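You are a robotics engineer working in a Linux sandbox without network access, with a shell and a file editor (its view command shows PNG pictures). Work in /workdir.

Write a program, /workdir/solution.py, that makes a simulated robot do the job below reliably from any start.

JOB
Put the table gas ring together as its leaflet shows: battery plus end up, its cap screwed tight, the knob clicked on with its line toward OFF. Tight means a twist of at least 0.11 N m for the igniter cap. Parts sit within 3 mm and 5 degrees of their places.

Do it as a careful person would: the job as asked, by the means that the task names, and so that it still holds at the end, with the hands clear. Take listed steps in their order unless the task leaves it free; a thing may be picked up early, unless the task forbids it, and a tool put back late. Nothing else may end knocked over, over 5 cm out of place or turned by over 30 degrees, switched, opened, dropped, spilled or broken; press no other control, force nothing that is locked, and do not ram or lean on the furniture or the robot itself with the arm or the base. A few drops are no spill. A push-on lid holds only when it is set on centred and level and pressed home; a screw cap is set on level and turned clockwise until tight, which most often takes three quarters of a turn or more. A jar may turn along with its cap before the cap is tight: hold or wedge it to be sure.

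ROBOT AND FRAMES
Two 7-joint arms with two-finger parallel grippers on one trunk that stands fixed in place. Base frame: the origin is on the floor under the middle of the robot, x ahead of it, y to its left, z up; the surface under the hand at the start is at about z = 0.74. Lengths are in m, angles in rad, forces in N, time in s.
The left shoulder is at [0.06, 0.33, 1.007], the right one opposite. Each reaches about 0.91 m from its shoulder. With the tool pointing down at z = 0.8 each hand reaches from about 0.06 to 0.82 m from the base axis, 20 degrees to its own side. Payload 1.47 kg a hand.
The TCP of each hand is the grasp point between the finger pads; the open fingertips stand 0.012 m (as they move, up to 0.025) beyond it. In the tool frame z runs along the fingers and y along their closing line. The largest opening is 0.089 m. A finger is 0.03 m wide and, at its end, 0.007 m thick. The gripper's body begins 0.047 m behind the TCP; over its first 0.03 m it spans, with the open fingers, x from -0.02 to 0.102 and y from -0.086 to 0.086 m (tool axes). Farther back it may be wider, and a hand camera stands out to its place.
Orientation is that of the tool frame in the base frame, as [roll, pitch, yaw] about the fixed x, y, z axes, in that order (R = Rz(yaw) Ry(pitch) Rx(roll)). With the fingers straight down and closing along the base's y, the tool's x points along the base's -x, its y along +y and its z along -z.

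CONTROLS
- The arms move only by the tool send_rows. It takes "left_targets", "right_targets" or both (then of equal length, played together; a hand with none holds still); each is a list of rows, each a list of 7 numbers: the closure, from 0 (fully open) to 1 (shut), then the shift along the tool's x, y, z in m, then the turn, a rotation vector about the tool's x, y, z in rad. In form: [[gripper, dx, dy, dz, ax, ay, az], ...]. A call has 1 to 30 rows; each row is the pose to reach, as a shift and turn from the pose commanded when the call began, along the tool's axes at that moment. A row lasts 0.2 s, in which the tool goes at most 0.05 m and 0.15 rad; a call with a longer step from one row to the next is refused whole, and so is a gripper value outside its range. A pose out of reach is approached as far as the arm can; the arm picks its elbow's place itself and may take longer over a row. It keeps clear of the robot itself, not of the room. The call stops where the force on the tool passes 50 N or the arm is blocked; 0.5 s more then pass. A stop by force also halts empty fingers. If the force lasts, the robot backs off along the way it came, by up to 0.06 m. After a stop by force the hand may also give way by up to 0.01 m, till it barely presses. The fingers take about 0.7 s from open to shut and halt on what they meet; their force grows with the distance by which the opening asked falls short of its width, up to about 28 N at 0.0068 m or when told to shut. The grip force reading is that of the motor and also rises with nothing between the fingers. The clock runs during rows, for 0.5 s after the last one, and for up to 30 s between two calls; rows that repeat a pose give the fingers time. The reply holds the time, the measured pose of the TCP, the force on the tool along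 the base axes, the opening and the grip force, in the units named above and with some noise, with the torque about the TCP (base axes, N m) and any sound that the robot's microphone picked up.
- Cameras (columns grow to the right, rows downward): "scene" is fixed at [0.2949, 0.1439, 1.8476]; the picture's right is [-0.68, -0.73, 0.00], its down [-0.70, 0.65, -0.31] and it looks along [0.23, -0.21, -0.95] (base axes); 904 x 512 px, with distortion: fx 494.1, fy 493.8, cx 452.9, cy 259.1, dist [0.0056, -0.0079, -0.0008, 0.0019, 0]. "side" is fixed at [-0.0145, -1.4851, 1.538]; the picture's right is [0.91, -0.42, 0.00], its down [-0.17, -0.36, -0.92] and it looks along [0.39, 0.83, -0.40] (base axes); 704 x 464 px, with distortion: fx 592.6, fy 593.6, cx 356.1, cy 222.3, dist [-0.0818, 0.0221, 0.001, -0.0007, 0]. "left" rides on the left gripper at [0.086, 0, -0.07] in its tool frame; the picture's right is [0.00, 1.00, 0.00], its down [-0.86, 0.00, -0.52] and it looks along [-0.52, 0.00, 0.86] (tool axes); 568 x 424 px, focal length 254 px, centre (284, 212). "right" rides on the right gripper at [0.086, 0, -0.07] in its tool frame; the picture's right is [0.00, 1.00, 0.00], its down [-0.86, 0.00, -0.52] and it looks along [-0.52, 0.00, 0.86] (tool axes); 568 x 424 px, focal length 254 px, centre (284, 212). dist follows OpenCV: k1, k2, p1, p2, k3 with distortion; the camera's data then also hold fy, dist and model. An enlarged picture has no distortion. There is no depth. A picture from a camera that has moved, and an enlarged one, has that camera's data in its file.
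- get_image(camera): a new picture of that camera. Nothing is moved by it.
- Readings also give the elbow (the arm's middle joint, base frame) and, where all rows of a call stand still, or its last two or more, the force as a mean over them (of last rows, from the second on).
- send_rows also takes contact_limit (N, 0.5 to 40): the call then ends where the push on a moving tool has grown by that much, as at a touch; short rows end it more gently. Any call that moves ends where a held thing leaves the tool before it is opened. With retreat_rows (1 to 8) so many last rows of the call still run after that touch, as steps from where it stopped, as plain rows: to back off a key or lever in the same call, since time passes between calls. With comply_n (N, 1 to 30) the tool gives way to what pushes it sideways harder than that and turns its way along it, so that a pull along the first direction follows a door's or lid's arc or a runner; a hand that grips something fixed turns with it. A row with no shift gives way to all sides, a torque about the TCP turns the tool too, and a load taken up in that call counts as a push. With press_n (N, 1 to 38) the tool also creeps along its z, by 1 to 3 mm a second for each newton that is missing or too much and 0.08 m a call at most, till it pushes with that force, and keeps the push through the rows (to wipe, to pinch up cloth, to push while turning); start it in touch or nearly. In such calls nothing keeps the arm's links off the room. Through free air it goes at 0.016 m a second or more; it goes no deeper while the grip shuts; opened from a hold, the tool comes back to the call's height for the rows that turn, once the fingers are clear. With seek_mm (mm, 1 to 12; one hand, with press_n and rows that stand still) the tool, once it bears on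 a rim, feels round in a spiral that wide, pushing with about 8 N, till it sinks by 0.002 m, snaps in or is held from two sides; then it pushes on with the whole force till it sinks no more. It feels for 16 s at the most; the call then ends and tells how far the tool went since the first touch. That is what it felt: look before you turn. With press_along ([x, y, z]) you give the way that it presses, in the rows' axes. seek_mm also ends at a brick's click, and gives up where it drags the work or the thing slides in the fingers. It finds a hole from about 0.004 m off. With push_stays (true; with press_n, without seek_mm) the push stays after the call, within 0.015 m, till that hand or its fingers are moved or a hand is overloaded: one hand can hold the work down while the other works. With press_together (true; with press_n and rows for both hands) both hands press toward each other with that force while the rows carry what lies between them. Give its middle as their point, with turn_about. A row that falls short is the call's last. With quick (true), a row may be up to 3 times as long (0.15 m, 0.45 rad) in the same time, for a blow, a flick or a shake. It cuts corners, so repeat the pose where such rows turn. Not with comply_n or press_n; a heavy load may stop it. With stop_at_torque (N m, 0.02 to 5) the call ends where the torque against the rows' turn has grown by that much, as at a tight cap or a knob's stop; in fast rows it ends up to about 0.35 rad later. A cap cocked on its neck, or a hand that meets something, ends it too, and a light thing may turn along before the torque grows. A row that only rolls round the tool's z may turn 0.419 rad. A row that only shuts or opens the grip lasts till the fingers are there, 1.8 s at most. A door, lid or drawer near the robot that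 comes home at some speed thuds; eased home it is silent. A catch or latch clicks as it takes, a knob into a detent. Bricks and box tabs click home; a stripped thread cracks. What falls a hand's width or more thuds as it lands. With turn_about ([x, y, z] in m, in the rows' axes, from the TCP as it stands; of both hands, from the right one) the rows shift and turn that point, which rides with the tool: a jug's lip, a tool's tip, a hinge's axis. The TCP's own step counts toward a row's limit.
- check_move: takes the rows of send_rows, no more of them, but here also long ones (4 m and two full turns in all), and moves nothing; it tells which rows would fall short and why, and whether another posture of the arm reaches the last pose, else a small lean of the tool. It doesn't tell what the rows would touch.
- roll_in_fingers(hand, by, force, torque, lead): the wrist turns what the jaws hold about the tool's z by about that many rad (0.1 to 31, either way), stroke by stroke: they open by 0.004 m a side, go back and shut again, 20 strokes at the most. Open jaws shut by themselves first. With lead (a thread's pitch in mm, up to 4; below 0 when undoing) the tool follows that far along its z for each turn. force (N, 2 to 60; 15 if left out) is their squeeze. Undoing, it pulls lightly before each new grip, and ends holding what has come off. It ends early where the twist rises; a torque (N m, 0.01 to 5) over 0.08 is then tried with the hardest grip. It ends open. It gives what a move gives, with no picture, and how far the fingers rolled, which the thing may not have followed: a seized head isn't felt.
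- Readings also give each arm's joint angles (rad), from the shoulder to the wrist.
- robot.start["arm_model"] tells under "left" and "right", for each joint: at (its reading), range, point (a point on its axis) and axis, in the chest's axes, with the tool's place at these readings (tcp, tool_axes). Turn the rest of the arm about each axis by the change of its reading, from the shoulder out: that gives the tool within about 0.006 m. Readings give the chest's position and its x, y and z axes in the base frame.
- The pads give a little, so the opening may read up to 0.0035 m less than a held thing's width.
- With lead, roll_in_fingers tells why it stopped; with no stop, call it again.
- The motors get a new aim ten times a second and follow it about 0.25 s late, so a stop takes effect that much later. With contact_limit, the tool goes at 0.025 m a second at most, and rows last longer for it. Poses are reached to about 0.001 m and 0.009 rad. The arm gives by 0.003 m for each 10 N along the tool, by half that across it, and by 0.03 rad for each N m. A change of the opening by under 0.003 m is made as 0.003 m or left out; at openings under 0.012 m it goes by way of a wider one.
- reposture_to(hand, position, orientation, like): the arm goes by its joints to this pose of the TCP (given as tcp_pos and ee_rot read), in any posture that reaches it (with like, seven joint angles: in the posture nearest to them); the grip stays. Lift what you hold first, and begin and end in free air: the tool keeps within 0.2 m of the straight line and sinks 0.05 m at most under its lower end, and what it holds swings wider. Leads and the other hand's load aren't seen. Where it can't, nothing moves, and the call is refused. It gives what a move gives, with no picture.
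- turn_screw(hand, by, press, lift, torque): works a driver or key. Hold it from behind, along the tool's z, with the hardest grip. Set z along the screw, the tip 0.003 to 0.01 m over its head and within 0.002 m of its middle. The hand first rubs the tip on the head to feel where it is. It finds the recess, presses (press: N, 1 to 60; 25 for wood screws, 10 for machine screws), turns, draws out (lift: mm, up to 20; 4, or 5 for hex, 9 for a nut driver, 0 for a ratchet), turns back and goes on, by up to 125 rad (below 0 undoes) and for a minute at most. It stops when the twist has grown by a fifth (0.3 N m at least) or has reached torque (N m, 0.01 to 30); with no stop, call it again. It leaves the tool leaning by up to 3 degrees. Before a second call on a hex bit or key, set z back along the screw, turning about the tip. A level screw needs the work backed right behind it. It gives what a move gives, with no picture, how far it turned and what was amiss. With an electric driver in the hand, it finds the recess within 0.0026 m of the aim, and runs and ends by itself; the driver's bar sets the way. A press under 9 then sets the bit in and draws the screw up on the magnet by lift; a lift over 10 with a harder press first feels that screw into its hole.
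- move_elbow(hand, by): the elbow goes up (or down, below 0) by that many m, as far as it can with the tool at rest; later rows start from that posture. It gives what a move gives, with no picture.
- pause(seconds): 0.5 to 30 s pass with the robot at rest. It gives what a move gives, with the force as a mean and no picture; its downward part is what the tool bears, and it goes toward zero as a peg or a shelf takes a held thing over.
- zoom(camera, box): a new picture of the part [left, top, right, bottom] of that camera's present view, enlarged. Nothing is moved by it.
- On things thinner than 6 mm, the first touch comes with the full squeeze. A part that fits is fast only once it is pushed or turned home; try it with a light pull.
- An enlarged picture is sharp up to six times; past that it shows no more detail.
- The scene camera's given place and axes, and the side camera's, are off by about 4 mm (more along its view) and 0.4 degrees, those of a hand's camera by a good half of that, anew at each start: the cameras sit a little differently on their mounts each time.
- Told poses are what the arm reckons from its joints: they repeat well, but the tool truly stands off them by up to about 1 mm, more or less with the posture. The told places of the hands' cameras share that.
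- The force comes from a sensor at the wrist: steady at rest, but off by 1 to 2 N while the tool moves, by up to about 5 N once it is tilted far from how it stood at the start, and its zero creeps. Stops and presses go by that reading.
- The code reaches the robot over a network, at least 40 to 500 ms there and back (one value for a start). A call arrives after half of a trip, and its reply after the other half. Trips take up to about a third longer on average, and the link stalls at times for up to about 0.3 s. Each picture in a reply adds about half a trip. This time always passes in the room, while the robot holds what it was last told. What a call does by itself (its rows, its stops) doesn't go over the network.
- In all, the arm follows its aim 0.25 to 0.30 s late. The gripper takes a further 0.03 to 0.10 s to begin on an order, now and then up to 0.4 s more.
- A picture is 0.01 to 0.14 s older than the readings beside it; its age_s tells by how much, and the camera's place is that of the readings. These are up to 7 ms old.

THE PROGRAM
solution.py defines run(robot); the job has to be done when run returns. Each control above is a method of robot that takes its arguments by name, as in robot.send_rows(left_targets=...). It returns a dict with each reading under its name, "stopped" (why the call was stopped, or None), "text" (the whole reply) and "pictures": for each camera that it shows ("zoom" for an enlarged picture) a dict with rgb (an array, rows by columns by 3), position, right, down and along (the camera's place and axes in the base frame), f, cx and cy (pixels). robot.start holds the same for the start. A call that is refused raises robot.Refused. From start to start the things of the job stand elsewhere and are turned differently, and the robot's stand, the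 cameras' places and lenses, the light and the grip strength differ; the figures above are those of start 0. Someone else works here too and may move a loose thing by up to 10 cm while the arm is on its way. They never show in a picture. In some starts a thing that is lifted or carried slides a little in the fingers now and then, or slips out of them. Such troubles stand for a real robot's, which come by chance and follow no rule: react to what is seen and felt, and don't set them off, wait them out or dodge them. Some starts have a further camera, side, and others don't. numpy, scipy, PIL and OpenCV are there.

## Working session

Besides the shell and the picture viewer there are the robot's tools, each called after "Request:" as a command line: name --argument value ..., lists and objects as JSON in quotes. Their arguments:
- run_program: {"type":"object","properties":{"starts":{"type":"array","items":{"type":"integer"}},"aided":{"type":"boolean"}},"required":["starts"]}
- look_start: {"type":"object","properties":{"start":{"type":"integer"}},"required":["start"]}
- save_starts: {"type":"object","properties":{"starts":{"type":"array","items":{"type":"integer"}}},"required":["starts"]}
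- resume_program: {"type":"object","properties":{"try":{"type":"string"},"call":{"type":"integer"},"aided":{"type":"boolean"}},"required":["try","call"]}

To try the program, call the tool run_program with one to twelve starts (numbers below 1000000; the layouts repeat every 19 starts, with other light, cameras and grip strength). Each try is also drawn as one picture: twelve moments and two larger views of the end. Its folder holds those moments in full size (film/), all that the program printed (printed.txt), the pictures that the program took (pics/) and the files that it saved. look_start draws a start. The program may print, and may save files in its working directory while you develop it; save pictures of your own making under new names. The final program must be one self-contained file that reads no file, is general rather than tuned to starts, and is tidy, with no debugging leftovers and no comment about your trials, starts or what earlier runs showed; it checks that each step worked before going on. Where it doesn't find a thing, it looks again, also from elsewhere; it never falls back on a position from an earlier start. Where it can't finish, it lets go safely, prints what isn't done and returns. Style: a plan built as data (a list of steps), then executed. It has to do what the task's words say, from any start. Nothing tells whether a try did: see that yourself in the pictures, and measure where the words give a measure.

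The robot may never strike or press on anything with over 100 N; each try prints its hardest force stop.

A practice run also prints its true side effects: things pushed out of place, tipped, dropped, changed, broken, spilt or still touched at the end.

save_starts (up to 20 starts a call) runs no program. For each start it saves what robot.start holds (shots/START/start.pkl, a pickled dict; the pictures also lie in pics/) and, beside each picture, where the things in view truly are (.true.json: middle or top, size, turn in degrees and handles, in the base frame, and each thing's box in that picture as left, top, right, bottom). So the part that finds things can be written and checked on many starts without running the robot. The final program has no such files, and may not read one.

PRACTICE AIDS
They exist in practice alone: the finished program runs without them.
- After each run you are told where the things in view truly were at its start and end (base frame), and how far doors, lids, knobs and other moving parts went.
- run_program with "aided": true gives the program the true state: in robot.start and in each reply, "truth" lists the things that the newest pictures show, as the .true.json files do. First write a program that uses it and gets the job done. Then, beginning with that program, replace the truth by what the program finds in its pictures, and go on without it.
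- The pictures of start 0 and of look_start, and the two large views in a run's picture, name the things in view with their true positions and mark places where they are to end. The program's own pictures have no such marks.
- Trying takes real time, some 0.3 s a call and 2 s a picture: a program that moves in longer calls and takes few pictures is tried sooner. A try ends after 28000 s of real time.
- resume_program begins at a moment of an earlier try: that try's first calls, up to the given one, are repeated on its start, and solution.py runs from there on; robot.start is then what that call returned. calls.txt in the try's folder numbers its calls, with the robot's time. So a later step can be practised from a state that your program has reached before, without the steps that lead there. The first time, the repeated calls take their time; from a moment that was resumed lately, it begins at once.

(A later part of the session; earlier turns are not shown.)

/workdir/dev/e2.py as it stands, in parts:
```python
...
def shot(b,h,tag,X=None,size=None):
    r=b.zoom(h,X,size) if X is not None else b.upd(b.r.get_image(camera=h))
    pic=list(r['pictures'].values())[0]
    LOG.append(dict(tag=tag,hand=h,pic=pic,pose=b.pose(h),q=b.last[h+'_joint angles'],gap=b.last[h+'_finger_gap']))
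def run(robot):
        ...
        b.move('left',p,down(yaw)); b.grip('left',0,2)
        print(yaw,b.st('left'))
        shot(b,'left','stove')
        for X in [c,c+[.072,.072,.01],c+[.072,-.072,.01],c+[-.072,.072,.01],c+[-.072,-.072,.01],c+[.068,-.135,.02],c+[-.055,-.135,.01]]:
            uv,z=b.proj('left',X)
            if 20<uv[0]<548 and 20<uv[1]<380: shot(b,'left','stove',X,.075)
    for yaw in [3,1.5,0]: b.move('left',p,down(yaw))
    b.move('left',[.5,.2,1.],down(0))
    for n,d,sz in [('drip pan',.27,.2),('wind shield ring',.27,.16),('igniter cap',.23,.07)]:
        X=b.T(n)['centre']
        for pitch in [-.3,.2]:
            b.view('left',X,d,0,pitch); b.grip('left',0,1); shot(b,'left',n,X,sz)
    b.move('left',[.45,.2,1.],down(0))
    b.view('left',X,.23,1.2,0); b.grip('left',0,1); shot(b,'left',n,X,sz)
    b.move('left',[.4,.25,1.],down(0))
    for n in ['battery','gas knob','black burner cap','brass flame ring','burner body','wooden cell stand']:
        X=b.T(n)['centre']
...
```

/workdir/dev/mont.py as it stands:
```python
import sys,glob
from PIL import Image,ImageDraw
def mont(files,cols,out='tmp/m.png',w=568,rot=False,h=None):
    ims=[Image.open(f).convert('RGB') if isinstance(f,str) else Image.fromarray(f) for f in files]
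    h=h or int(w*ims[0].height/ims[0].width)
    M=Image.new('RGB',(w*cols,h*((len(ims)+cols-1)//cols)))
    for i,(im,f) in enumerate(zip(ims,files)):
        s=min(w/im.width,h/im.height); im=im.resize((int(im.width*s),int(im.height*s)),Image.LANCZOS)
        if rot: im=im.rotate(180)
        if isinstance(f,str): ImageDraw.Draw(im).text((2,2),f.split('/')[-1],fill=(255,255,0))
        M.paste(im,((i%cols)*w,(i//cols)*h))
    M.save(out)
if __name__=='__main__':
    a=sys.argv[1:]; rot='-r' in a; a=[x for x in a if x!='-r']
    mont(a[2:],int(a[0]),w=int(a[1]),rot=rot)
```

View /workdir/tmp/m.png

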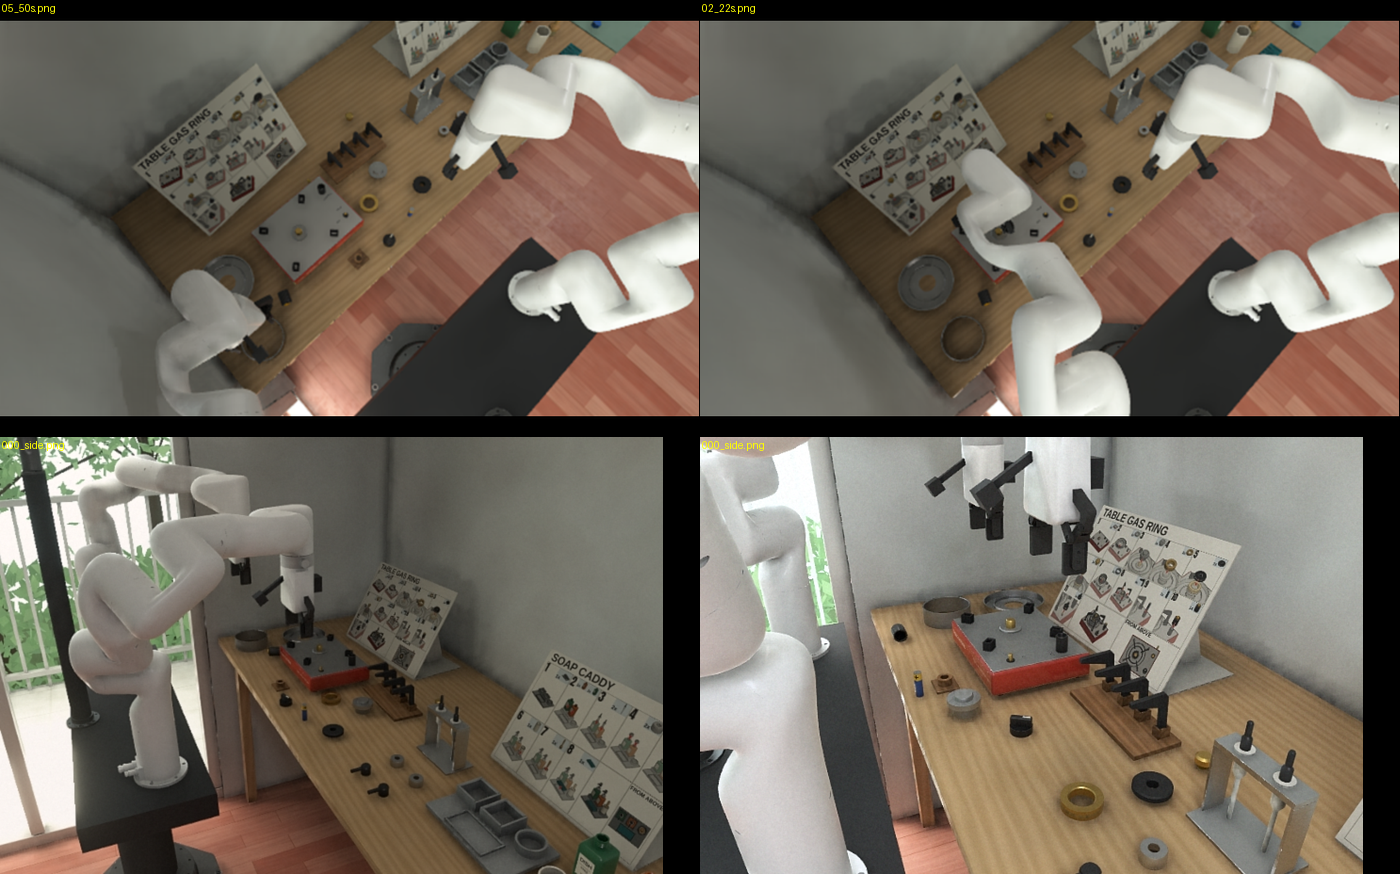

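```bash
cd /workdir; cat > dev/cam.py <<'E'
import numpy as np,cv2,pickle,json,glob
def project(c,X):
    X=np.asarray(X,float); d=X-np.array(c['position'])
    z=d@np.array(c['along']); x=d@np.array(c['right'])/z; y=d@np.array(c['down'])/z
    if c.get('dist') is not None:
        k1,k2,p1,p2,k3=c['dist']; r2=x*x+y*y; k=1+k1*r2+k2*r2**2+k3*r2**3
        x,y=x*k+2*p1*x*y+p2*(r2+2*x*x),y*k+p1*(r2+2*y*y)+2*p2*x*y
    return np.stack([c['f']*x+c['cx'],c.get('fy',c['f'])*y+c['cy']],-1)
def rect(c,x0,x1,y0,y1,res,z=.74):
    xs=np.arange(x1,x0,-res); ys=np.arange(y1,y0,-res)
    X=np.stack([*np.meshgrid(xs,ys,indexing='ij'),np.full((len(xs),len(ys)),z)],-1)
    uv=project(c,X).astype(np.float32)-.5
    return cv2.remap(np.ascontiguousarray(c['rgb']),uv[...,0],uv[...,1],cv2.INTER_LINEAR)
def truth(s):
    T={}
    for f in sorted(glob.glob(f'/workdir/shots/{s}/pics/*.true.json')):
        for t in json.load(open(f))['things']: T.setdefault(t['name'],{})[tuple(t['centre'])]=t
    return {k:list(v.values()) for k,v in T.items()}
def stove(s):
    T=truth(s)
    if 'table gas ring' in T: return np.array(T['table gas ring'][0]['centre'])
    return {2:np.array([.591,.01,.784]),7:np.array([.591,.01,.784]),11:np.array([.641,.11,.784])}[s]
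E
cat > /tmp/d.py <<'E'
import sys; sys.path.insert(0,'dev')
from cam import *
from mont import mont
ims=[]
for s in [14,16]:
    d=pickle.load(open(f'shots/{s}/start.pkl','rb')); S=stove(s)
    im=rect(d['pictures']['scene'],S[0]-.4,S[0]+.55,S[1]-.9,S[1]+.6,.0015)
    for x in np.arange(-.3,.55,.1):
        r=int((.55-x)/.0015); cv2.line(im,(0,r),(1000,r),(0,255,255),1); cv2.putText(im,f'{x:.1f}',(0,r),0,.5,(255,255,0))
    for y in np.arange(-.8,.6,.1):
        r=int((.6-y)/.0015); cv2.line(im,(r,0),(r,1000),(0,255,255),1); cv2.putText(im,f'{y:.1f}',(r,12),0,.5,(255,255,0))
    ims.append(im)
mont(ims,2,w=950)
for s in range(19):
    T=truth(s); S=stove(s)
    print(s,S[:2],*[(n[:9],np.round(np.array(T[n][0]['centre'])-S,3)[:2].tolist()) for n in ['drip pan','wind shield ring','igniter cap','battery']])
E
python3 /tmp/d.py
```

```text
0 [0.641 0.01 ] ('drip pan', [0.033, 0.277]) ('wind shie', [-0.163, 0.293]) ('igniter c', [-0.117, 0.181]) ('battery', [-0.181, -0.26])
1 [0.591 0.06 ] ('drip pan', [0.072, 0.272]) ('wind shie', [-0.112, 0.304]) ('igniter c', [-0.185, 0.099]) ('battery', [-0.155, 0.149])
2 [0.591 0.01 ] ('drip pan', [0.038, 0.269]) ('wind shie', [-0.149, 0.294]) ('igniter c', [-0.137, -0.22]) ('battery', [-0.001, -0.258])
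3 [0.591 0.06 ] ('drip pan', [0.055, 0.239]) ('wind shie', [-0.139, 0.246]) ('igniter c', [-0.16, 0.115]) ('battery', [-0.203, -0.106])
4 [0.541 0.01 ] ('drip pan', [0.037, 0.292]) ('wind shie', [-0.17, 0.244]) ('igniter c', [-0.201, 0.044]) ('battery', [-0.15, 0.044])
5 [0.591 0.11 ] ('drip pan', [0.065, 0.302]) ('wind shie', [-0.147, 0.299]) ('igniter c', [-0.165, 0.121]) ('battery', [-0.11, -0.272])
6 [0.541 0.11 ] ('drip pan', [0.161, 0.308]) ('wind shie', [-0.141, 0.368]) ('igniter c', [-0.16, -0.199]) ('battery', [-0.065, 0.177])
7 [0.591 0.01 ] ('drip pan', [0.035, 0.283]) ('wind shie', [-0.194, 0.233]) ('igniter c', [-0.188, -0.21]) ('battery', [-0.137, -0.185])
8 [0.591 0.11 ] ('drip pan', [0.042, 0.255]) ('wind shie', [-0.153, 0.295]) ('igniter c', [-0.191, -0.161]) ('battery', [-0.145, -0.293])
9 [0.591 0.01 ] ('drip pan', [0.008, 0.265]) ('wind shie', [-0.184, 0.314]) ('igniter c', [-0.175, 0.153]) ('battery', [-0.188, -0.114])
10 [0.541 0.06 ] ('drip pan', [0.047, 0.291]) ('wind shie', [-0.144, 0.237]) ('igniter c', [-0.198, 0.042]) ('battery', [-0.216, 0.103])
11 [0.641 0.11 ] ('drip pan', [0.053, 0.328]) ('wind shie', [-0.151, 0.294]) ('igniter c', [0.059, 0.173]) ('battery', [-0.156, 0.17])
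12 [0.541 0.11 ] ('drip pan', [0.023, 0.269]) ('wind shie', [-0.185, 0.307]) ('igniter c', [-0.194, -0.148]) ('battery', [-0.227, -0.047])
13 [0.491 0.11 ] ('drip pan', [0.095, 0.284]) ('wind shie', [-0.088, 0.265]) ('igniter c', [-0.217, 0.203]) ('battery', [-0.227, -0.065])
14 [0.591 0.06 ] ('drip pan', [0.026, 0.305]) ('wind shie', [-0.19, 0.348]) ('igniter c', [-0.197, 0.213]) ('battery', [-0.019, -0.167])
15 [0.491 0.06 ] ('drip pan', [0.025, 0.266]) ('wind shie', [-0.173, 0.283]) ('igniter c', [-0.188, -0.176]) ('battery', [-0.2, 0.154])
16 [0.641 0.16 ] ('drip pan', [0.114, 0.276]) ('wind shie', [-0.128, 0.284]) ('igniter c', [-0.086, -0.233]) ('battery', [-0.198, 0.121])
17 [0.541 0.01 ] ('drip pan', [0.068, 0.241]) ('wind shie', [-0.15, 0.291]) ('igniter c', [-0.151, 0.049]) ('battery', [-0.212, 0.068])
18 [0.591 0.11 ] ('drip pan', [0.068, 0.306]) ('wind shie', [-0.115, 0.277]) ('igniter c', [-0.206, 0.106]) ('battery', [-0.174, 0.047])
```

View /workdir/tmp/m.png

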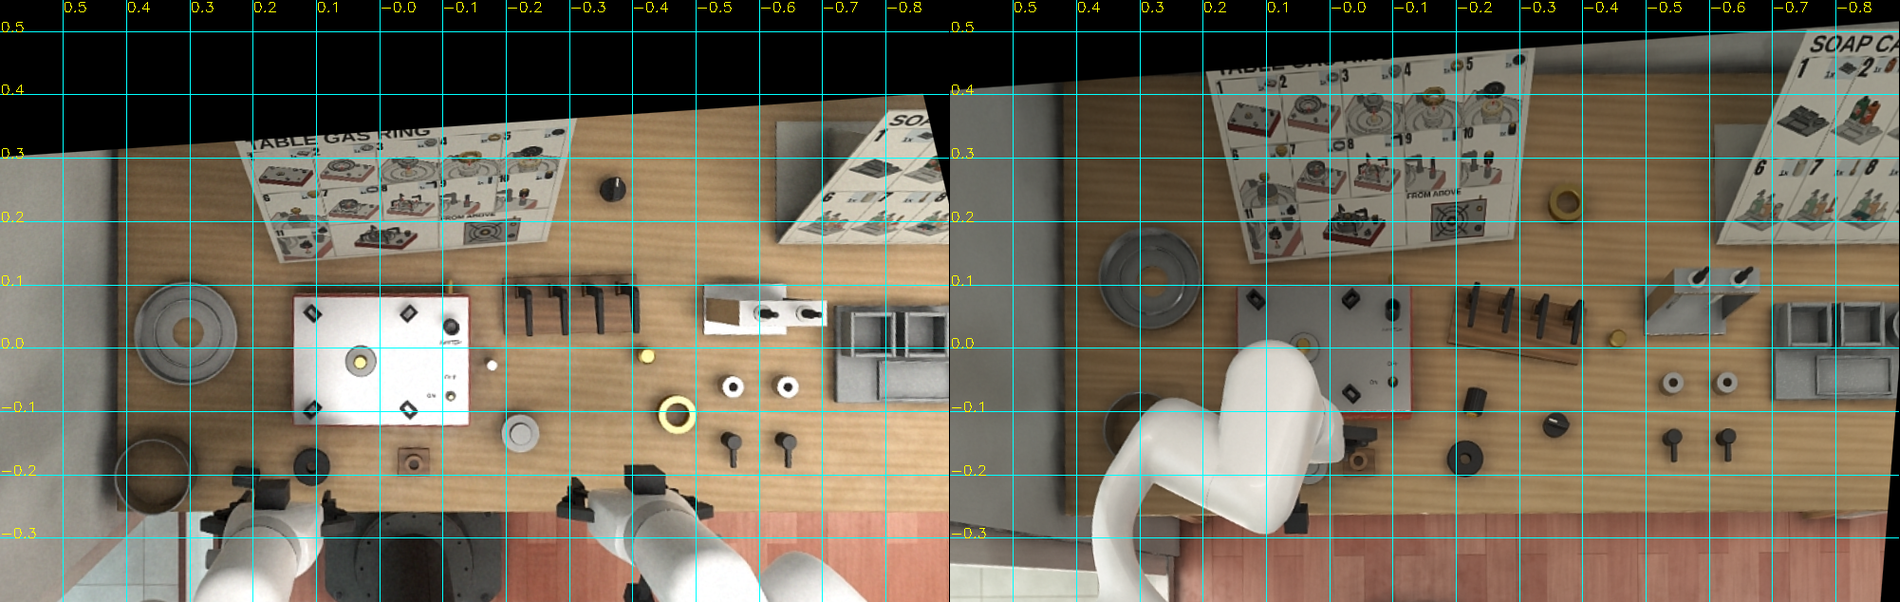

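```bash
cd /workdir; cat > dev/kin0.py <<'E'
import numpy as np
from scipy.spatial.transform import Rotation as Rot
class Chain:
    def __init__(s,start,h):
        m=start['arm_model'][h]; c=np.array(start['chest position'])
        s.q0=np.array(m['at']); s.lim=np.array(m['range']); s.P=np.array(m['point'])+c; s.A=np.array(m['axis']); s.A/=np.linalg.norm(s.A,axis=1)[:,None]
        s.tcp=np.array(m['tcp'])+c; s.R=Rot.from_matrix(np.array(m['tool_axes']).T).as_matrix()
    def fk(s,q):
        R=np.eye(3);t=np.zeros(3);P=[];A=[];F=[]
        for i in range(7):
            p=R@s.P[i]+t;a=R@s.A[i];P.append(p);A.append(a)
            Ri=Rot.from_rotvec(a*(q[i]-s.q0[i])).as_matrix()
            R=Ri@R;t=Ri@(t-p)+p;F.append((R,t))
        return R@s.tcp+t,R@s.R,np.array(P),np.array(A),F
    def ik(s,q,p,R,n=40):
        q=np.array(q,float)
        for k in range(n*3):
            p0,R0,P,A,_=s.fk(q)
            e=np.r_[p-p0,Rot.from_matrix(R@R0.T).as_rotvec()]/max(1,n-k)
            J=np.r_[np.cross(A,p0-P).T,A.T]
            q+=np.linalg.pinv(J)@e
        return q
E
cat > /tmp/e.py <<'E'
import sys; sys.path.insert(0,'dev')
from kin0 import *; import pickle
np.set_printoptions(precision=4,suppress=True,linewidth=150)
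st=pickle.load(open('shots/0/start.pkl','rb')); L=pickle.load(open('runs/004_start0/log.pkl','rb'))
C={h:Chain(st,h) for h in('left','right')}
prev={h:st[h+'_joint angles'] for h in C}
for l in L:
    h=l['hand']
    if np.abs(np.array(l['q'])-prev[h]).max()<.01: continue
    p,R,P,A,_=C[h].fk(l['q'])
    print(h,(p-l['pose'][0])*1000,np.round(np.array(l['q'])-C[h].ik(prev[h],p,R),2))
    prev[h]=l['q']
for h in C:
    p,R,P,A,_=C[h].fk(np.zeros(7)); print(p,R,P,A,sep='\n')
E
python3 /tmp/e.py
```

```text
left [-0.2001  0.2332 -0.1033] [-0.02 -0.    0.04  0.   -0.02 -0.    0.01]
left [-0.1286 -0.5169  0.6121] [ 0.02  0.01 -0.03 -0.    0.02  0.   -0.01]
left [-0.3615 -0.024  -0.3621] [-0.   -0.    0.01  0.   -0.01 -0.    0.  ]
left [ 0.3364  0.8799 -0.2098] [-0.01 -0.01  0.02  0.   -0.01 -0.01  0.01]
left [-0.0349  0.5094  0.372 ] [-0.47 -0.23  1.1   0.05 -0.79 -0.17 -5.95]
left [-0.4626 -0.6539 -0.608 ] [-0.01  0.    0.01 -0.   -0.    0.    0.  ]
left [0.2395 0.0602 0.0564] [-0.31  0.01  0.32 -0.   -0.03 -0.    0.02]
left [0.5323 0.6047 0.1808] [-0.67  0.07  0.71 -0.   -0.1   0.01  0.09]
left [0.2626 0.9605 0.4305] [ 0. -0. -0.  0.  0. -0. -0.]
left [-0.2133  0.4544 -0.093 ] [ 0.07  0.03 -0.07  0.   -0.06 -0.01  0.04]
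left [-0.2327 -0.5809  0.0579] [ 0.07 -0.03 -0.07  0.    0.05 -0.01 -0.03]
right [ 0.1069 -0.0035  0.0797] [-0.01 -0.01  0.01 -0.   -0.01  0.    0.01]
right [0.0407 0.1888 0.1585] [-0.01  0.01  0.01  0.    0.01 -0.01 -0.01]
right [ 0.0704 -0.2725  0.0319] [-0.1  -0.08  0.14  0.01 -0.07 -0.04  0.06]
right [0.5259 0.0978 0.552 ] [ 0.02 -0.01 -0.02 -0.   -0.02  0.01  0.01]
right [-0.3818 -0.7644 -0.5991] [-0.03 -0.04  0.06 -0.   -0.04  0.02  0.03]
right [ 0.0781  0.2388 -0.1002] [ 0.05 -0.04 -0.04 -0.01 -0.05  0.05  0.04]
right [ 0.1126 -0.7492  0.0003] [-0.   -0.01  0.01 -0.   -0.01  0.    0.  ]
right [ 0.5751 -0.3324  0.6797] [-0.04  0.02  0.03  0.    0.03 -0.01 -0.02]
right [ 0.0453 -0.3924 -0.5854] [-0.   -0.    0.01 -0.   -0.01  0.    0.  ]
right [ 0.1942 -0.4631  0.2083] [ 0.16 -0.14 -0.14 -0.03 -0.22  0.09  0.16]
right [ 0.9649 -0.8733  0.0639] [ 0.  0. -0.  0.  0. -0. -0.]
right [ 0.0115 -0.3595 -0.0376] [-0.04  0.02  0.04  0.    0.02 -0.02 -0.02]
right [ 0.211   0.0918 -0.2596] [-0.01 -0.02  0.08 -0.01 -0.07  0.02  0.01]
right [-0.1043  0.108  -0.4697] [-0.01 -0.09  0.04 -0.01 -0.09  0.07  0.04]
right [-0.0545  0.0349  0.0723] [ 0.06 -0.52  0.35 -0.04 -0.47  0.46  0.15]
right [-0.1737  0.321   0.572 ] [ 0.04 -0.13  0.1  -0.   -0.11  0.12  0.01]
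right [ 0.1885 -0.0672  0.6442] [-0.01  0.06 -0.04 -0.    0.05 -0.05  0.01]
[-0.0408  0.33    1.8893]
[[-1.     -0.      0.0002]
 [ 0.     -1.      0.    ]
 [ 0.0002  0.      1.    ]]
[[ 0.06    0.33    1.007 ]
 [ 0.06    0.33    1.007 ]
 [ 0.06    0.33    1.3   ]
 [ 0.1125  0.33    1.3   ]
 [ 0.0352  0.33    1.6425]
 [ 0.0352  0.33    1.6425]
 [-0.0408  0.33    1.7395]]
[[ 0.      0.     -1.    ]
 [-0.      1.      0.    ]
 [-0.      0.     -1.    ]
 [ 0.      1.     -0.    ]
 [-0.0002  0.     -1.    ]
 [-0.      1.      0.    ]
 [-0.0002 -0.     -1.    ]]
[-0.0408 -0.33    1.8893]
[[-1.     -0.     -0.0001]
 [ 0.     -1.     -0.0001]
 [-0.0001 -0.0001  1.    ]]
[[ 0.06   -0.33    1.007 ]
 [ 0.06   -0.33    1.007 ]
 [ 0.06   -0.3299  1.3   ]
 [ 0.1126 -0.3299  1.3   ]
 [ 0.0351 -0.3299  1.6424]
 [ 0.0351 -0.3299  1.6424]
 [-0.0409 -0.33    1.7395]]
[[ 0.      0.      1.    ]
 [ 0.      1.      0.    ]
 [-0.0001  0.      1.    ]
 [-0.      1.      0.    ]
 [ 0.     -0.      1.    ]
 [-0.      1.      0.0001]
 [-0.0001 -0.0001  1.    ]]
```

```bash
cd /workdir; cat > /tmp/f.py <<'E'
import sys; sys.path.insert(0,'dev')
from kin0 import *; from cam import *; from mont import mont
# link index, polyline in zero config rel. shoulder (x, side, z), radius
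LINKS=[(2,[(0,0,.17),(0,0,.22),(.0525,-.02,.293)],.055),
(3,[(.0525,-.02,.293),(.0525,-.075,.293),(.0,-.06,.36),(-.025,0,.43),(-.025,0,.47)],.05),
(4,[(-.025,0,.47),(-.025,.06,.56),(-.025,.075,.6355)],.04),
(5,[(-.025,.04,.6355),(-.025,-.015,.6355)],.045),
(5,[(-.101,0,.62),(-.101,0,.73)],.045),
]
ims=[]
for s,cn in [(3,'scene'),(5,'scene'),(14,'scene'),(13,'scene'),(0,'side'),(16,'scene')]:
    st=pickle.load(open(f'shots/{s}/start.pkl','rb')); c=st['pictures'][cn]; im=c['rgb'].copy()
    for h,sg in (('left',1),('right',-1)):
        C=Chain(st,h); q=st[h+'_joint angles']; p,R,P,A,F=C.fk(q); F0=C.fk(np.zeros(7))[4]
        for k,pl,r in LINKS:
            pl=np.array(pl)*[1,sg,1]+P[0]
            R0,t0=F0[k];R1,t1=F[k]
            X=((pl-t0)@R0)@R1.T+t1
            for x in X:
                uv=project(c,x); z=(x-c['position'])@c['along']
                cv2.circle(im,tuple(int(v) for v in uv),int(r*c['f']/z),[(255,0,0),(0,160,0),(0,0,255),(255,0,255)][k-2],1)
    ims.append(im)
mont(ims,2,w=904)
E
python3 /tmp/f.py
```

```text
(no output)
```

View /workdir/tmp/m.png

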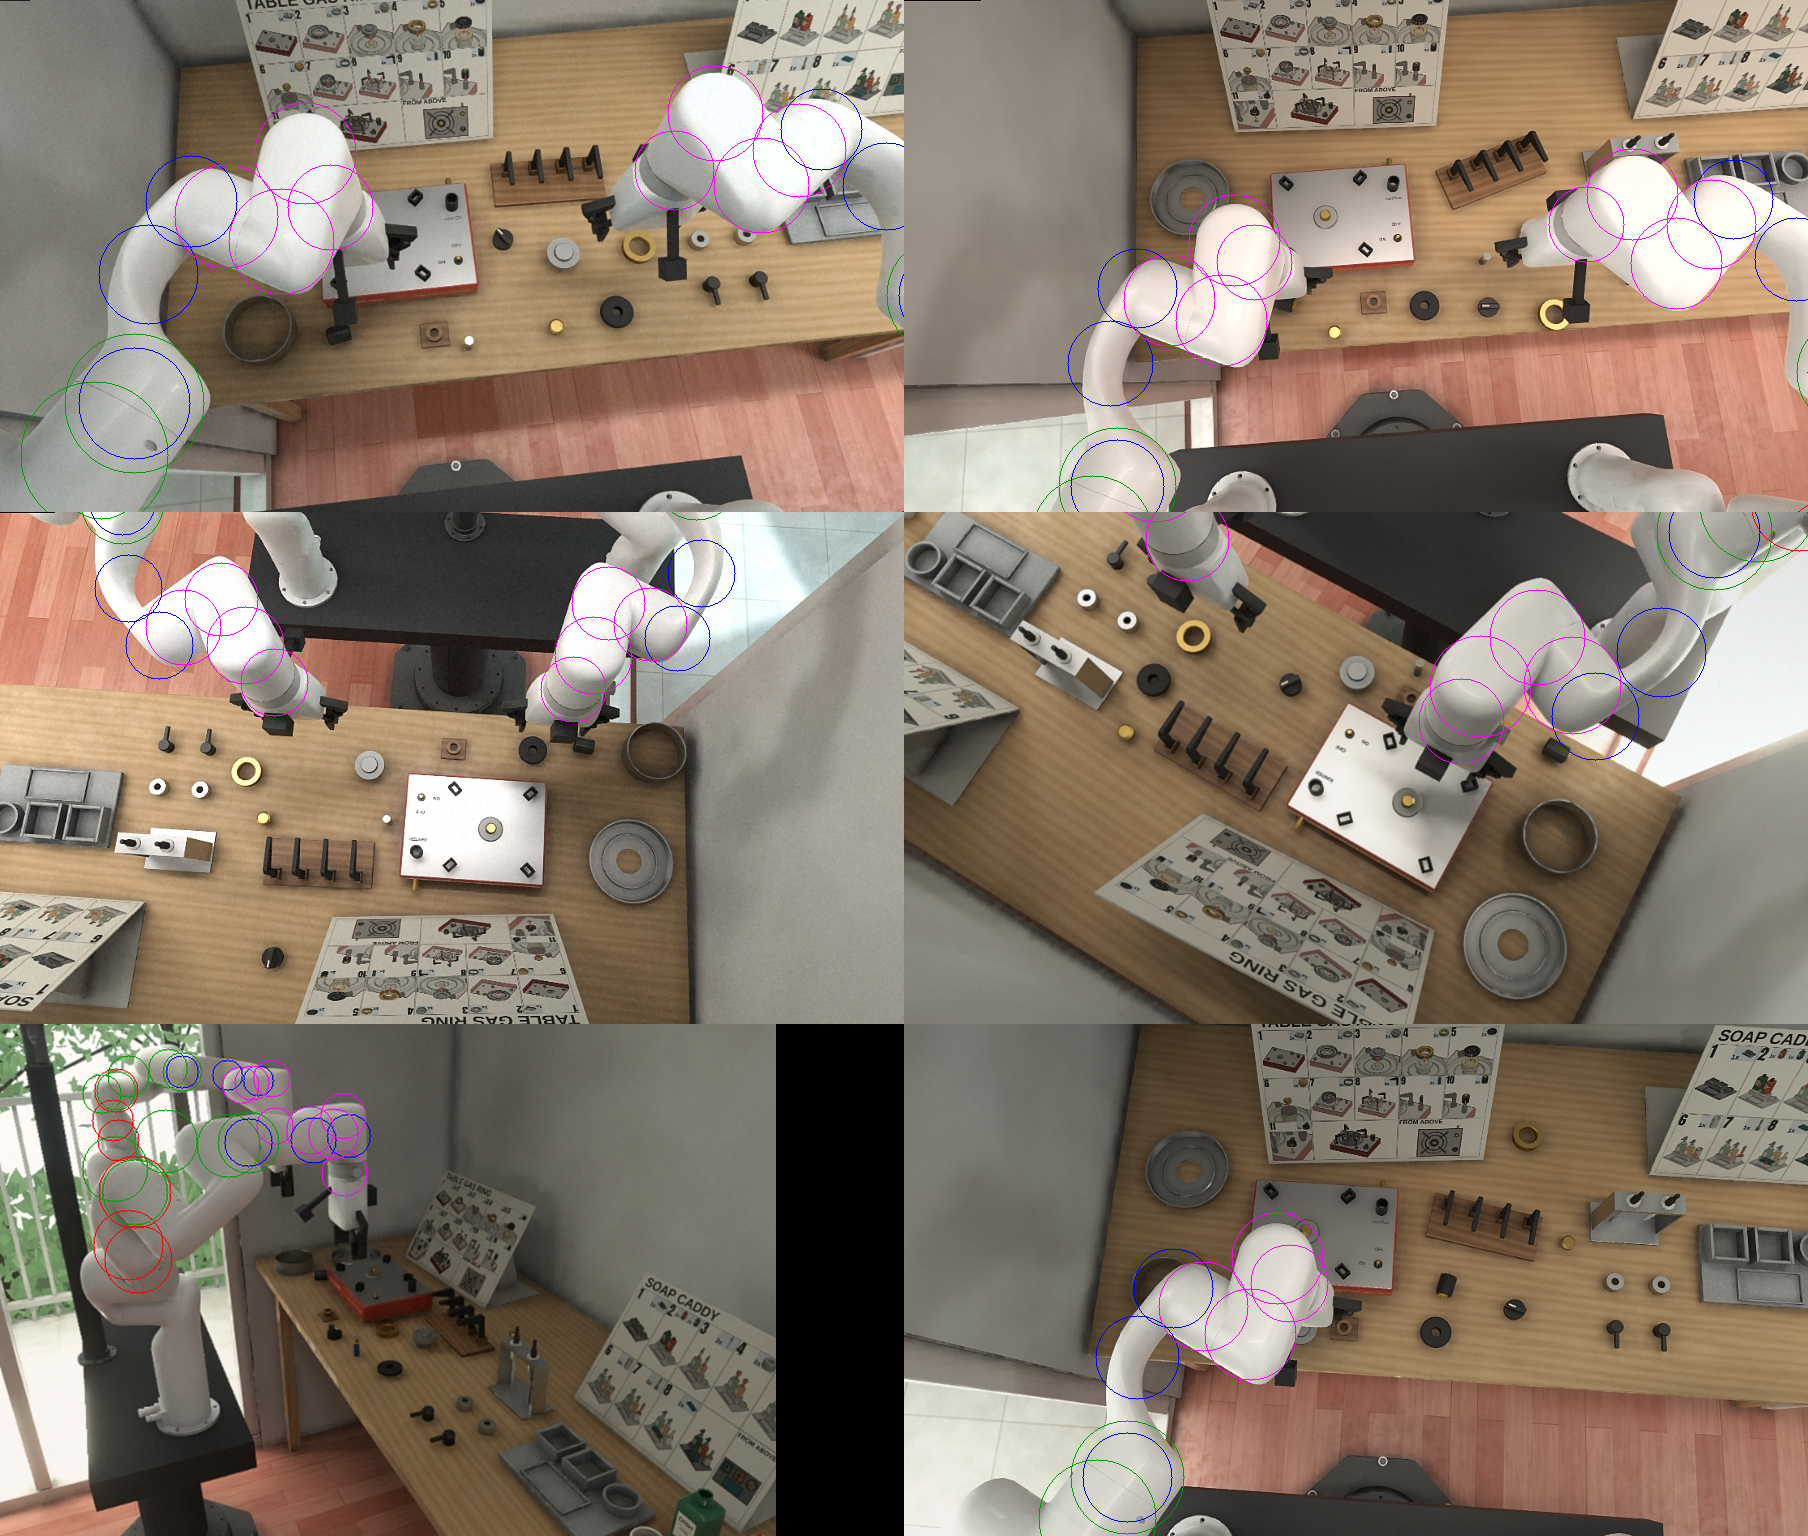

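```bash
cd /workdir
cat > dev/10_geom.py <<'E'
"""Puts a table gas ring together with two arms, guided by the hand cameras."""
from collections import namedtuple

import cv2
import numpy as np
from scipy.spatial.transform import Rotation

MM = 0.001
X_AXIS, Y_AXIS, UP = np.eye(3)


# ---------------------------------------------------------------- poses

def unit(v):
    return v / np.maximum(np.linalg.norm(v, axis=-1, keepdims=True), 1e-12)


def turn(vector):
    """The rotation matrix of a rotation vector."""
    return cv2.Rodrigues(np.asarray(vector, float))[0]


def turn_vector(matrix):
    return Rotation.from_matrix(matrix).as_rotvec()


def pose(position=(0, 0, 0), axes=None):
    result = np.eye(4)
    result[:3, 3] = position
    if axes is not None:
        result[:3, :3] = axes
    return result


def inverse(at):
    return pose(-at[:3, :3].T @ at[:3, 3], at[:3, :3].T)


def carry(at, points):
    return np.asarray(points) @ at[:3, :3].T + at[:3, 3]


def shifted(at, by):
    return pose(at[:3, 3] + by, at[:3, :3])


def twisted(at, twist):
    """The pose shifted by twist[:3] and turned about its own origin by twist[3:], in outer axes."""
    return pose(at[:3, 3] + twist[:3], turn(twist[3:]) @ at[:3, :3])


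def twist_between(a, b):
    return np.r_[b[:3, 3] - a[:3, 3], turn_vector(b[:3, :3] @ a[:3, :3].T)]


def heading(vector):
    return float(np.arctan2(vector[1], vector[0]))


def wrap(angle):
    return (angle + np.pi) % (2 * np.pi) - np.pi


# ---------------------------------------------------------------- shapes

ANY, BLACK, STEEL, BRASS, BLUE, WHITE, RED, WOOD = range(8)
Solid = namedtuple("Solid", "points faces paint")


def lathe(profile, paint, at=(0, 0), sides=40):
    """A solid of revolution; the profile (radius, height in mm) runs anticlockwise."""
    angle = np.arange(sides) * 2 * np.pi / sides
    points = [(at[0] + r * np.cos(a), at[1] + r * np.sin(a), z) for r, z in profile for a in angle]
    paints = np.broadcast_to(paint, len(profile))
    faces, painted = [], []
    for i in range(len(profile)):
        j = (i + 1) % len(profile)
        for k in range(sides):
            a, b, c, d = i * sides + k, i * sides + (k + 1) % sides, j * sides + (k + 1) % sides, j * sides + k
            faces += [(a, b, c), (a, c, d)]
            painted += [paints[i]] * 2
    return Solid(np.array(points) * MM, np.array(faces), np.array(painted))


def loft(lower, upper, paint):
    """A solid between two convex outlines (mm), anticlockwise as seen from the upper one."""
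    n = len(lower)
    faces = [(0, k + 1, k) for k in range(1, n - 1)] + [(n, n + k, n + k + 1) for k in range(1, n - 1)]
    for k in range(n):
        faces += [(k, (k + 1) % n, n + (k + 1) % n), (k, n + (k + 1) % n, n + k)]
    return Solid(np.vstack([lower, upper]) * MM, np.array(faces), np.full(len(faces), paint))


def box(x, y, z, paint):
    corners = [(x[0], y[0]), (x[1], y[0]), (x[1], y[1]), (x[0], y[1])]
    return loft([(a, b, z[0]) for a, b in corners], [(a, b, z[1]) for a, b in corners], paint)


def plate(outline, thickness, paint):
    """A convex outline in the x-z plane (mm, anticlockwise with z up), thickened along y."""
    half = thickness / 2
    return loft([(x, half, z) for x, z in outline], [(x, -half, z) for x, z in outline], paint)


def placed(solid, at):
    return solid._replace(points=carry(at, solid.points))


class Shape:
    """A triangle mesh that knows its edges."""

    def __init__(self, *solids):
        starts = np.cumsum([0] + [len(s.points) for s in solids])
        points = np.vstack([s.points for s in solids])
        faces = np.vstack([s.faces + start for s, start in zip(solids, starts)])
        paint = np.concatenate([s.paint for s in solids])
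        corners = points[faces]
        normal = np.cross(corners[:, 1] - corners[:, 0], corners[:, 2] - corners[:, 0])
        area = np.linalg.norm(normal, axis=1) / 2
        keep = area > 1e-12
        self.points, self.faces, self.paint = points, faces[keep], paint[keep]
        self.normal, self.area, self.corners = unit(normal[keep]), area[keep], corners[keep]
        owners = {}
        for index, face in enumerate(self.faces):
            for k in range(3):
                owners.setdefault(tuple(sorted((face[k], face[k - 1]))), []).append(index)
        table = np.array([(*ends, *pair) for ends, pair in owners.items() if len(pair) == 2])
        bend = np.sum(self.normal[table[:, 2]] * self.normal[table[:, 3]], axis=1)
        two_paints = self.paint[table[:, 2]] != self.paint[table[:, 3]]
        keep = (bend < 0.9999) | two_paints
        self.edges, self.sides = table[keep, :2], table[keep, 2:]
        self.crease = ((bend < 0.85) | two_paints)[keep]
        self.middle = (points.min(axis=0) + points.max(axis=0)) / 2
        self.radius = np.linalg.norm(points - self.middle, axis=1).max()

    def scatter(self, count):
        """Points spread evenly over the surface, with the face of each."""
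        k = np.arange(count)
        face = np.searchsorted(np.cumsum(self.area), (k + 0.5) / count * self.area.sum())
        a, b = (k * 0.7548777) % 1, (k * 0.5698403) % 1
        a, b = np.where(a + b > 1, 1 - a, a), np.where(a + b > 1, 1 - b, b)
        c = self.corners[face]
        return c[:, 0] + a[:, None] * (c[:, 1] - c[:, 0]) + b[:, None] * (c[:, 2] - c[:, 0]), face
E
cat > dev/fitdev.py <<'E'
# dev-only: parametric fitting of shapes to pictures
import sys; sys.path.insert(0,'/workdir/dev')
exec(open('/workdir/dev/10_geom.py').read())
import pickle
from mont import mont
np.set_printoptions(precision=3,suppress=True,linewidth=170)
def camT(p): return pose(p['position'],Rotation.from_matrix(np.array([p['right'],p['down'],p['along']]).T).as_matrix())
def prj(p,X): return p['f']*X[:,:2]/X[:,2:]+[p['cx']-.5,p['cy']-.5]
def hidden(tri,P,tol=.0004):
    n=np.cross(tri[:,1]-tri[:,0],tri[:,2]-tri[:,0]); tri=tri[np.sum(n*tri[:,0],1)<-1e-13]
    inv=np.linalg.inv(tri.transpose(0,2,1)).astype(np.float32)
    Q=(P*(1-tol/np.linalg.norm(P,axis=1,keepdims=True))).astype(np.float32)
    a,b,c=Q@inv[:,0].T,Q@inv[:,1].T,Q@inv[:,2].T
    return ((a>=0)&(b>=0)&(c>=0)&(a+b+c>1)).any(1)
def samples(sh,T,p,sp=5):
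    V=carry(T,sh.points); front=np.sum((sh.normal@T[:3,:3].T)*V[sh.faces[:,0]],1)<0
    fr=front[sh.sides]; sil=fr[:,0]!=fr[:,1]; use=(sil|(sh.crease&fr.all(1)))&(V[sh.edges][:,:,2]>.02).all(1)
    e=sh.edges[use]; sil=sil[use]; ln=np.linalg.norm(prj(p,V[e[:,0]])-prj(p,V[e[:,1]]),axis=1); c=np.cumsum(ln)
    s=np.arange(sp/2,c[-1],sp); i=np.searchsorted(c,s); t=1-(c[i]-s)/ln[i]; e=e[i]; sil=sil[i]
    P=V[e[:,0]]*(1-t[:,None])+V[e[:,1]]*t[:,None]; uv=prj(p,P); H,W=p['rgb'].shape[:2]
    ok=(uv>3).all(1)&(uv<[W-4,H-4]).all(1); e,t,P,sil=e[ok],t[ok],P[ok],sil[ok]
    ok=~hidden(V[sh.faces],P); e,t,P,sil=e[ok],t[ok],P[ok],sil[ok]
    d=unit(prj(p,V[e[:,1]])-prj(p,V[e[:,0]]))
    return e,t,prj(p,P),np.c_[-d[:,1],d[:,0]],sil
def profile(p,uv,n,L):
    if 'im' not in p: p['im']=cv2.GaussianBlur(np.log(p['rgb'].astype(np.float32)+20),(0,0),.8)
    k=np.arange(-L-1,L+2); tg=np.c_[n[:,1],-n[:,0]]; acc=0
    for o in(-2,0,2):
        g=(uv[:,None]+n[:,None]*k[None,:,None]+o*tg[:,None]).astype(np.float32)
        acc=acc+cv2.remap(p['im'],g[...,0],g[...,1],cv2.INTER_LINEAR,borderMode=cv2.BORDER_REPLICATE)/3
    return np.linalg.norm(acc[:,2:]-acc[:,:-2],axis=2)/2
def fit(build,par,prior,pics,sched=(12,12,8,8,5,5,3,3,2,2),verbose=True):
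    """build(par)->(shape, [object pose in camera for each pic])"""
    keys=list(prior); p0=dict(par); par=dict(par)
    for sig in sched:
        sh,Ts=build(par); alt=[build({**par,k:par[k]+.01}) for k in keys]; A=[];B=[];W=[]
        for j,(p,T) in enumerate(zip(pics,Ts)):
            e,t,uv,n,sil=samples(sh,T,p)
            if not len(e): continue
            L=int(2*sig+2); g=profile(p,uv,n,L); k=np.arange(-L,L+1)
            pk=(g>=np.roll(g,1,1))&(g>=np.roll(g,-1,1)); pk[:,[0,-1]]=0
            sc=pk*g/(g+.08)*np.exp(-k**2/(2*sig**2)); i=sc.argmax(1).clip(1,2*L-1); r=np.arange(len(i))
            a,b,c=g[r,i-1],g[r,i],g[r,i+1]; d=k[i]+np.clip((a-c)/(2*(a-2*b+c)-1e-9),-.5,.5)
            w=sc[r,i]*(b>.012)*np.where(sil,1,.6)/(1+(d/(sig*.6))**2)
            J=np.array([np.sum((prj(p,carry(T2[j],s2.points[e[:,0]]*(1-t[:,None])+s2.points[e[:,1]]*t[:,None]))-uv)*n,1)/.01 for s2,T2 in alt]).T
            A.append(J);B.append(d);W.append(w)
        A=np.vstack(A);B=np.concatenate(B);W=np.concatenate(W)*.3
        Pm=np.array([1/prior[k]**2 for k in keys]); Hs=A.T@(A*W[:,None])+np.diag(Pm)
        dx=np.linalg.solve(Hs,A.T@(W*B)+Pm*np.array([p0[k]-par[k] for k in keys]))
        for k,v in zip(keys,dx): par[k]+=v
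    sd=np.sqrt(np.diag(np.linalg.inv(Hs)))
    if verbose: print(' '.join(f'{k}={par[k]:.2f}({s:.2f})' for k,s in zip(keys,sd)),'rms',np.sqrt((W*B*B).sum()/W.sum()).round(2))
    return par
def overlay(build,par,pics,gain=1.):
    sh,Ts=build(par); out=[]
    for p,T in zip(pics,Ts):
        im=(255*(p['rgb']/255.)**(1/gain)).astype(np.uint8); e,t,uv,n,sil=samples(sh,T,p,4)
        for u,s in zip(uv,sil): cv2.circle(im,tuple(int(round(v*8)) for v in u),6,(0,255,0) if s else (255,0,255),-1,cv2.LINE_AA,3)
        out.append(im)
    return out
def P6(par,pre): return pose(np.array([par.get(pre+k,0) for k in 'xyz'])*MM,turn(np.radians([par.get(pre+'r'+k,0) for k in 'xyz'])))
E
cat > /tmp/g.py <<'E'
exec(open('/workdir/dev/fitdev.py').read())
L=pickle.load(open('runs/004_start0/log.pkl','rb')); S=[l for l in L if l['tag']=='stove']; pics=[l['pic'] for l in S]
grp=np.cumsum([p['f']<260 for p in pics])-1
def stove(q):
    h=q['h']; so=[box((q['x0'],q['x1']),(q['y0'],q['y1']),(h-1,h),STEEL),
      lathe([(0,h),(q['br'],h),(q['br2'],q['bh']),(0,q['bh'])],STEEL),
      lathe([(0,q['bh']),(q['jr'],q['bh']),(q['jr'],q['jh']-q['jc']),(q['jr2'],q['jh']),(0,q['jh'])],BRASS),
      lathe([(q['ti'],h),(q['to'],h),(q['to'],q['th']-q['tc']),(q['to']-q['tc'],q['th']),(q['ti']+q['tic'],q['th']),(q['ti'],q['th']-q['tic'])],BLACK,(q['tx'],q['ty'])),
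      lathe([(0,h),(q['kr'],h),(q['kr'],q['kh']),(0,q['kh'])],BLACK,(q['kx'],q['ky'])),
      lathe([(0,q['kh']),(q['sr'],q['kh']),(q['sr'],q['sh']-q['sc']),(q['sr2'],q['sh']),(0,q['sh'])],BRASS,(q['kx'],q['ky']))]
    for a in range(4):
        so.append(placed(box((q['R']-q['a'],q['R']+q['a']),(-q['b'],q['b']),(h,q['oh']),BLACK),pose(axes=turn(UP*(a+.5)*np.pi/2))))
    return Shape(*so)
cache={}
par=dict(h=51,x0=-100,x1=100,y0=-160,y1=100,br=24.5,br2=23.5,bh=54,jr=10,jr2=8,jh=70,jc=4,ti=8,to=12,th=88,tc=1,tic=1,tx=62,ty=-135,kr=9,kh=53,kx=-60,ky=-135,sr=4,sr2=3,sh=66,sc=3,R=100,a=12,b=8,oh=71)
SK=list(par)
def build(q):
    key=tuple(q[k] for k in SK)
    if key not in cache: cache[key]=stove(q)
    B=pose((.63,.04,.74))@P6(q,'s_')
    return cache[key],[inverse(camT(p)@P6(q,'c_'))@B@P6(q,f'v{g}') for p,g in zip(pics,grp)]
for k in['x','y','z','rx','ry','rz']:
    par['c_'+k]=0;par['s_'+k]=0
    for g in range(4): par[f'v{g}{k}']=0
if __name__=='__main__':
    o=overlay(build,par,pics,1.3); mont([o[i] for i in (0,1,4,6,7,8)],3,w=568)
E
python3 /tmp/g.py
```

```text
(no output)
```

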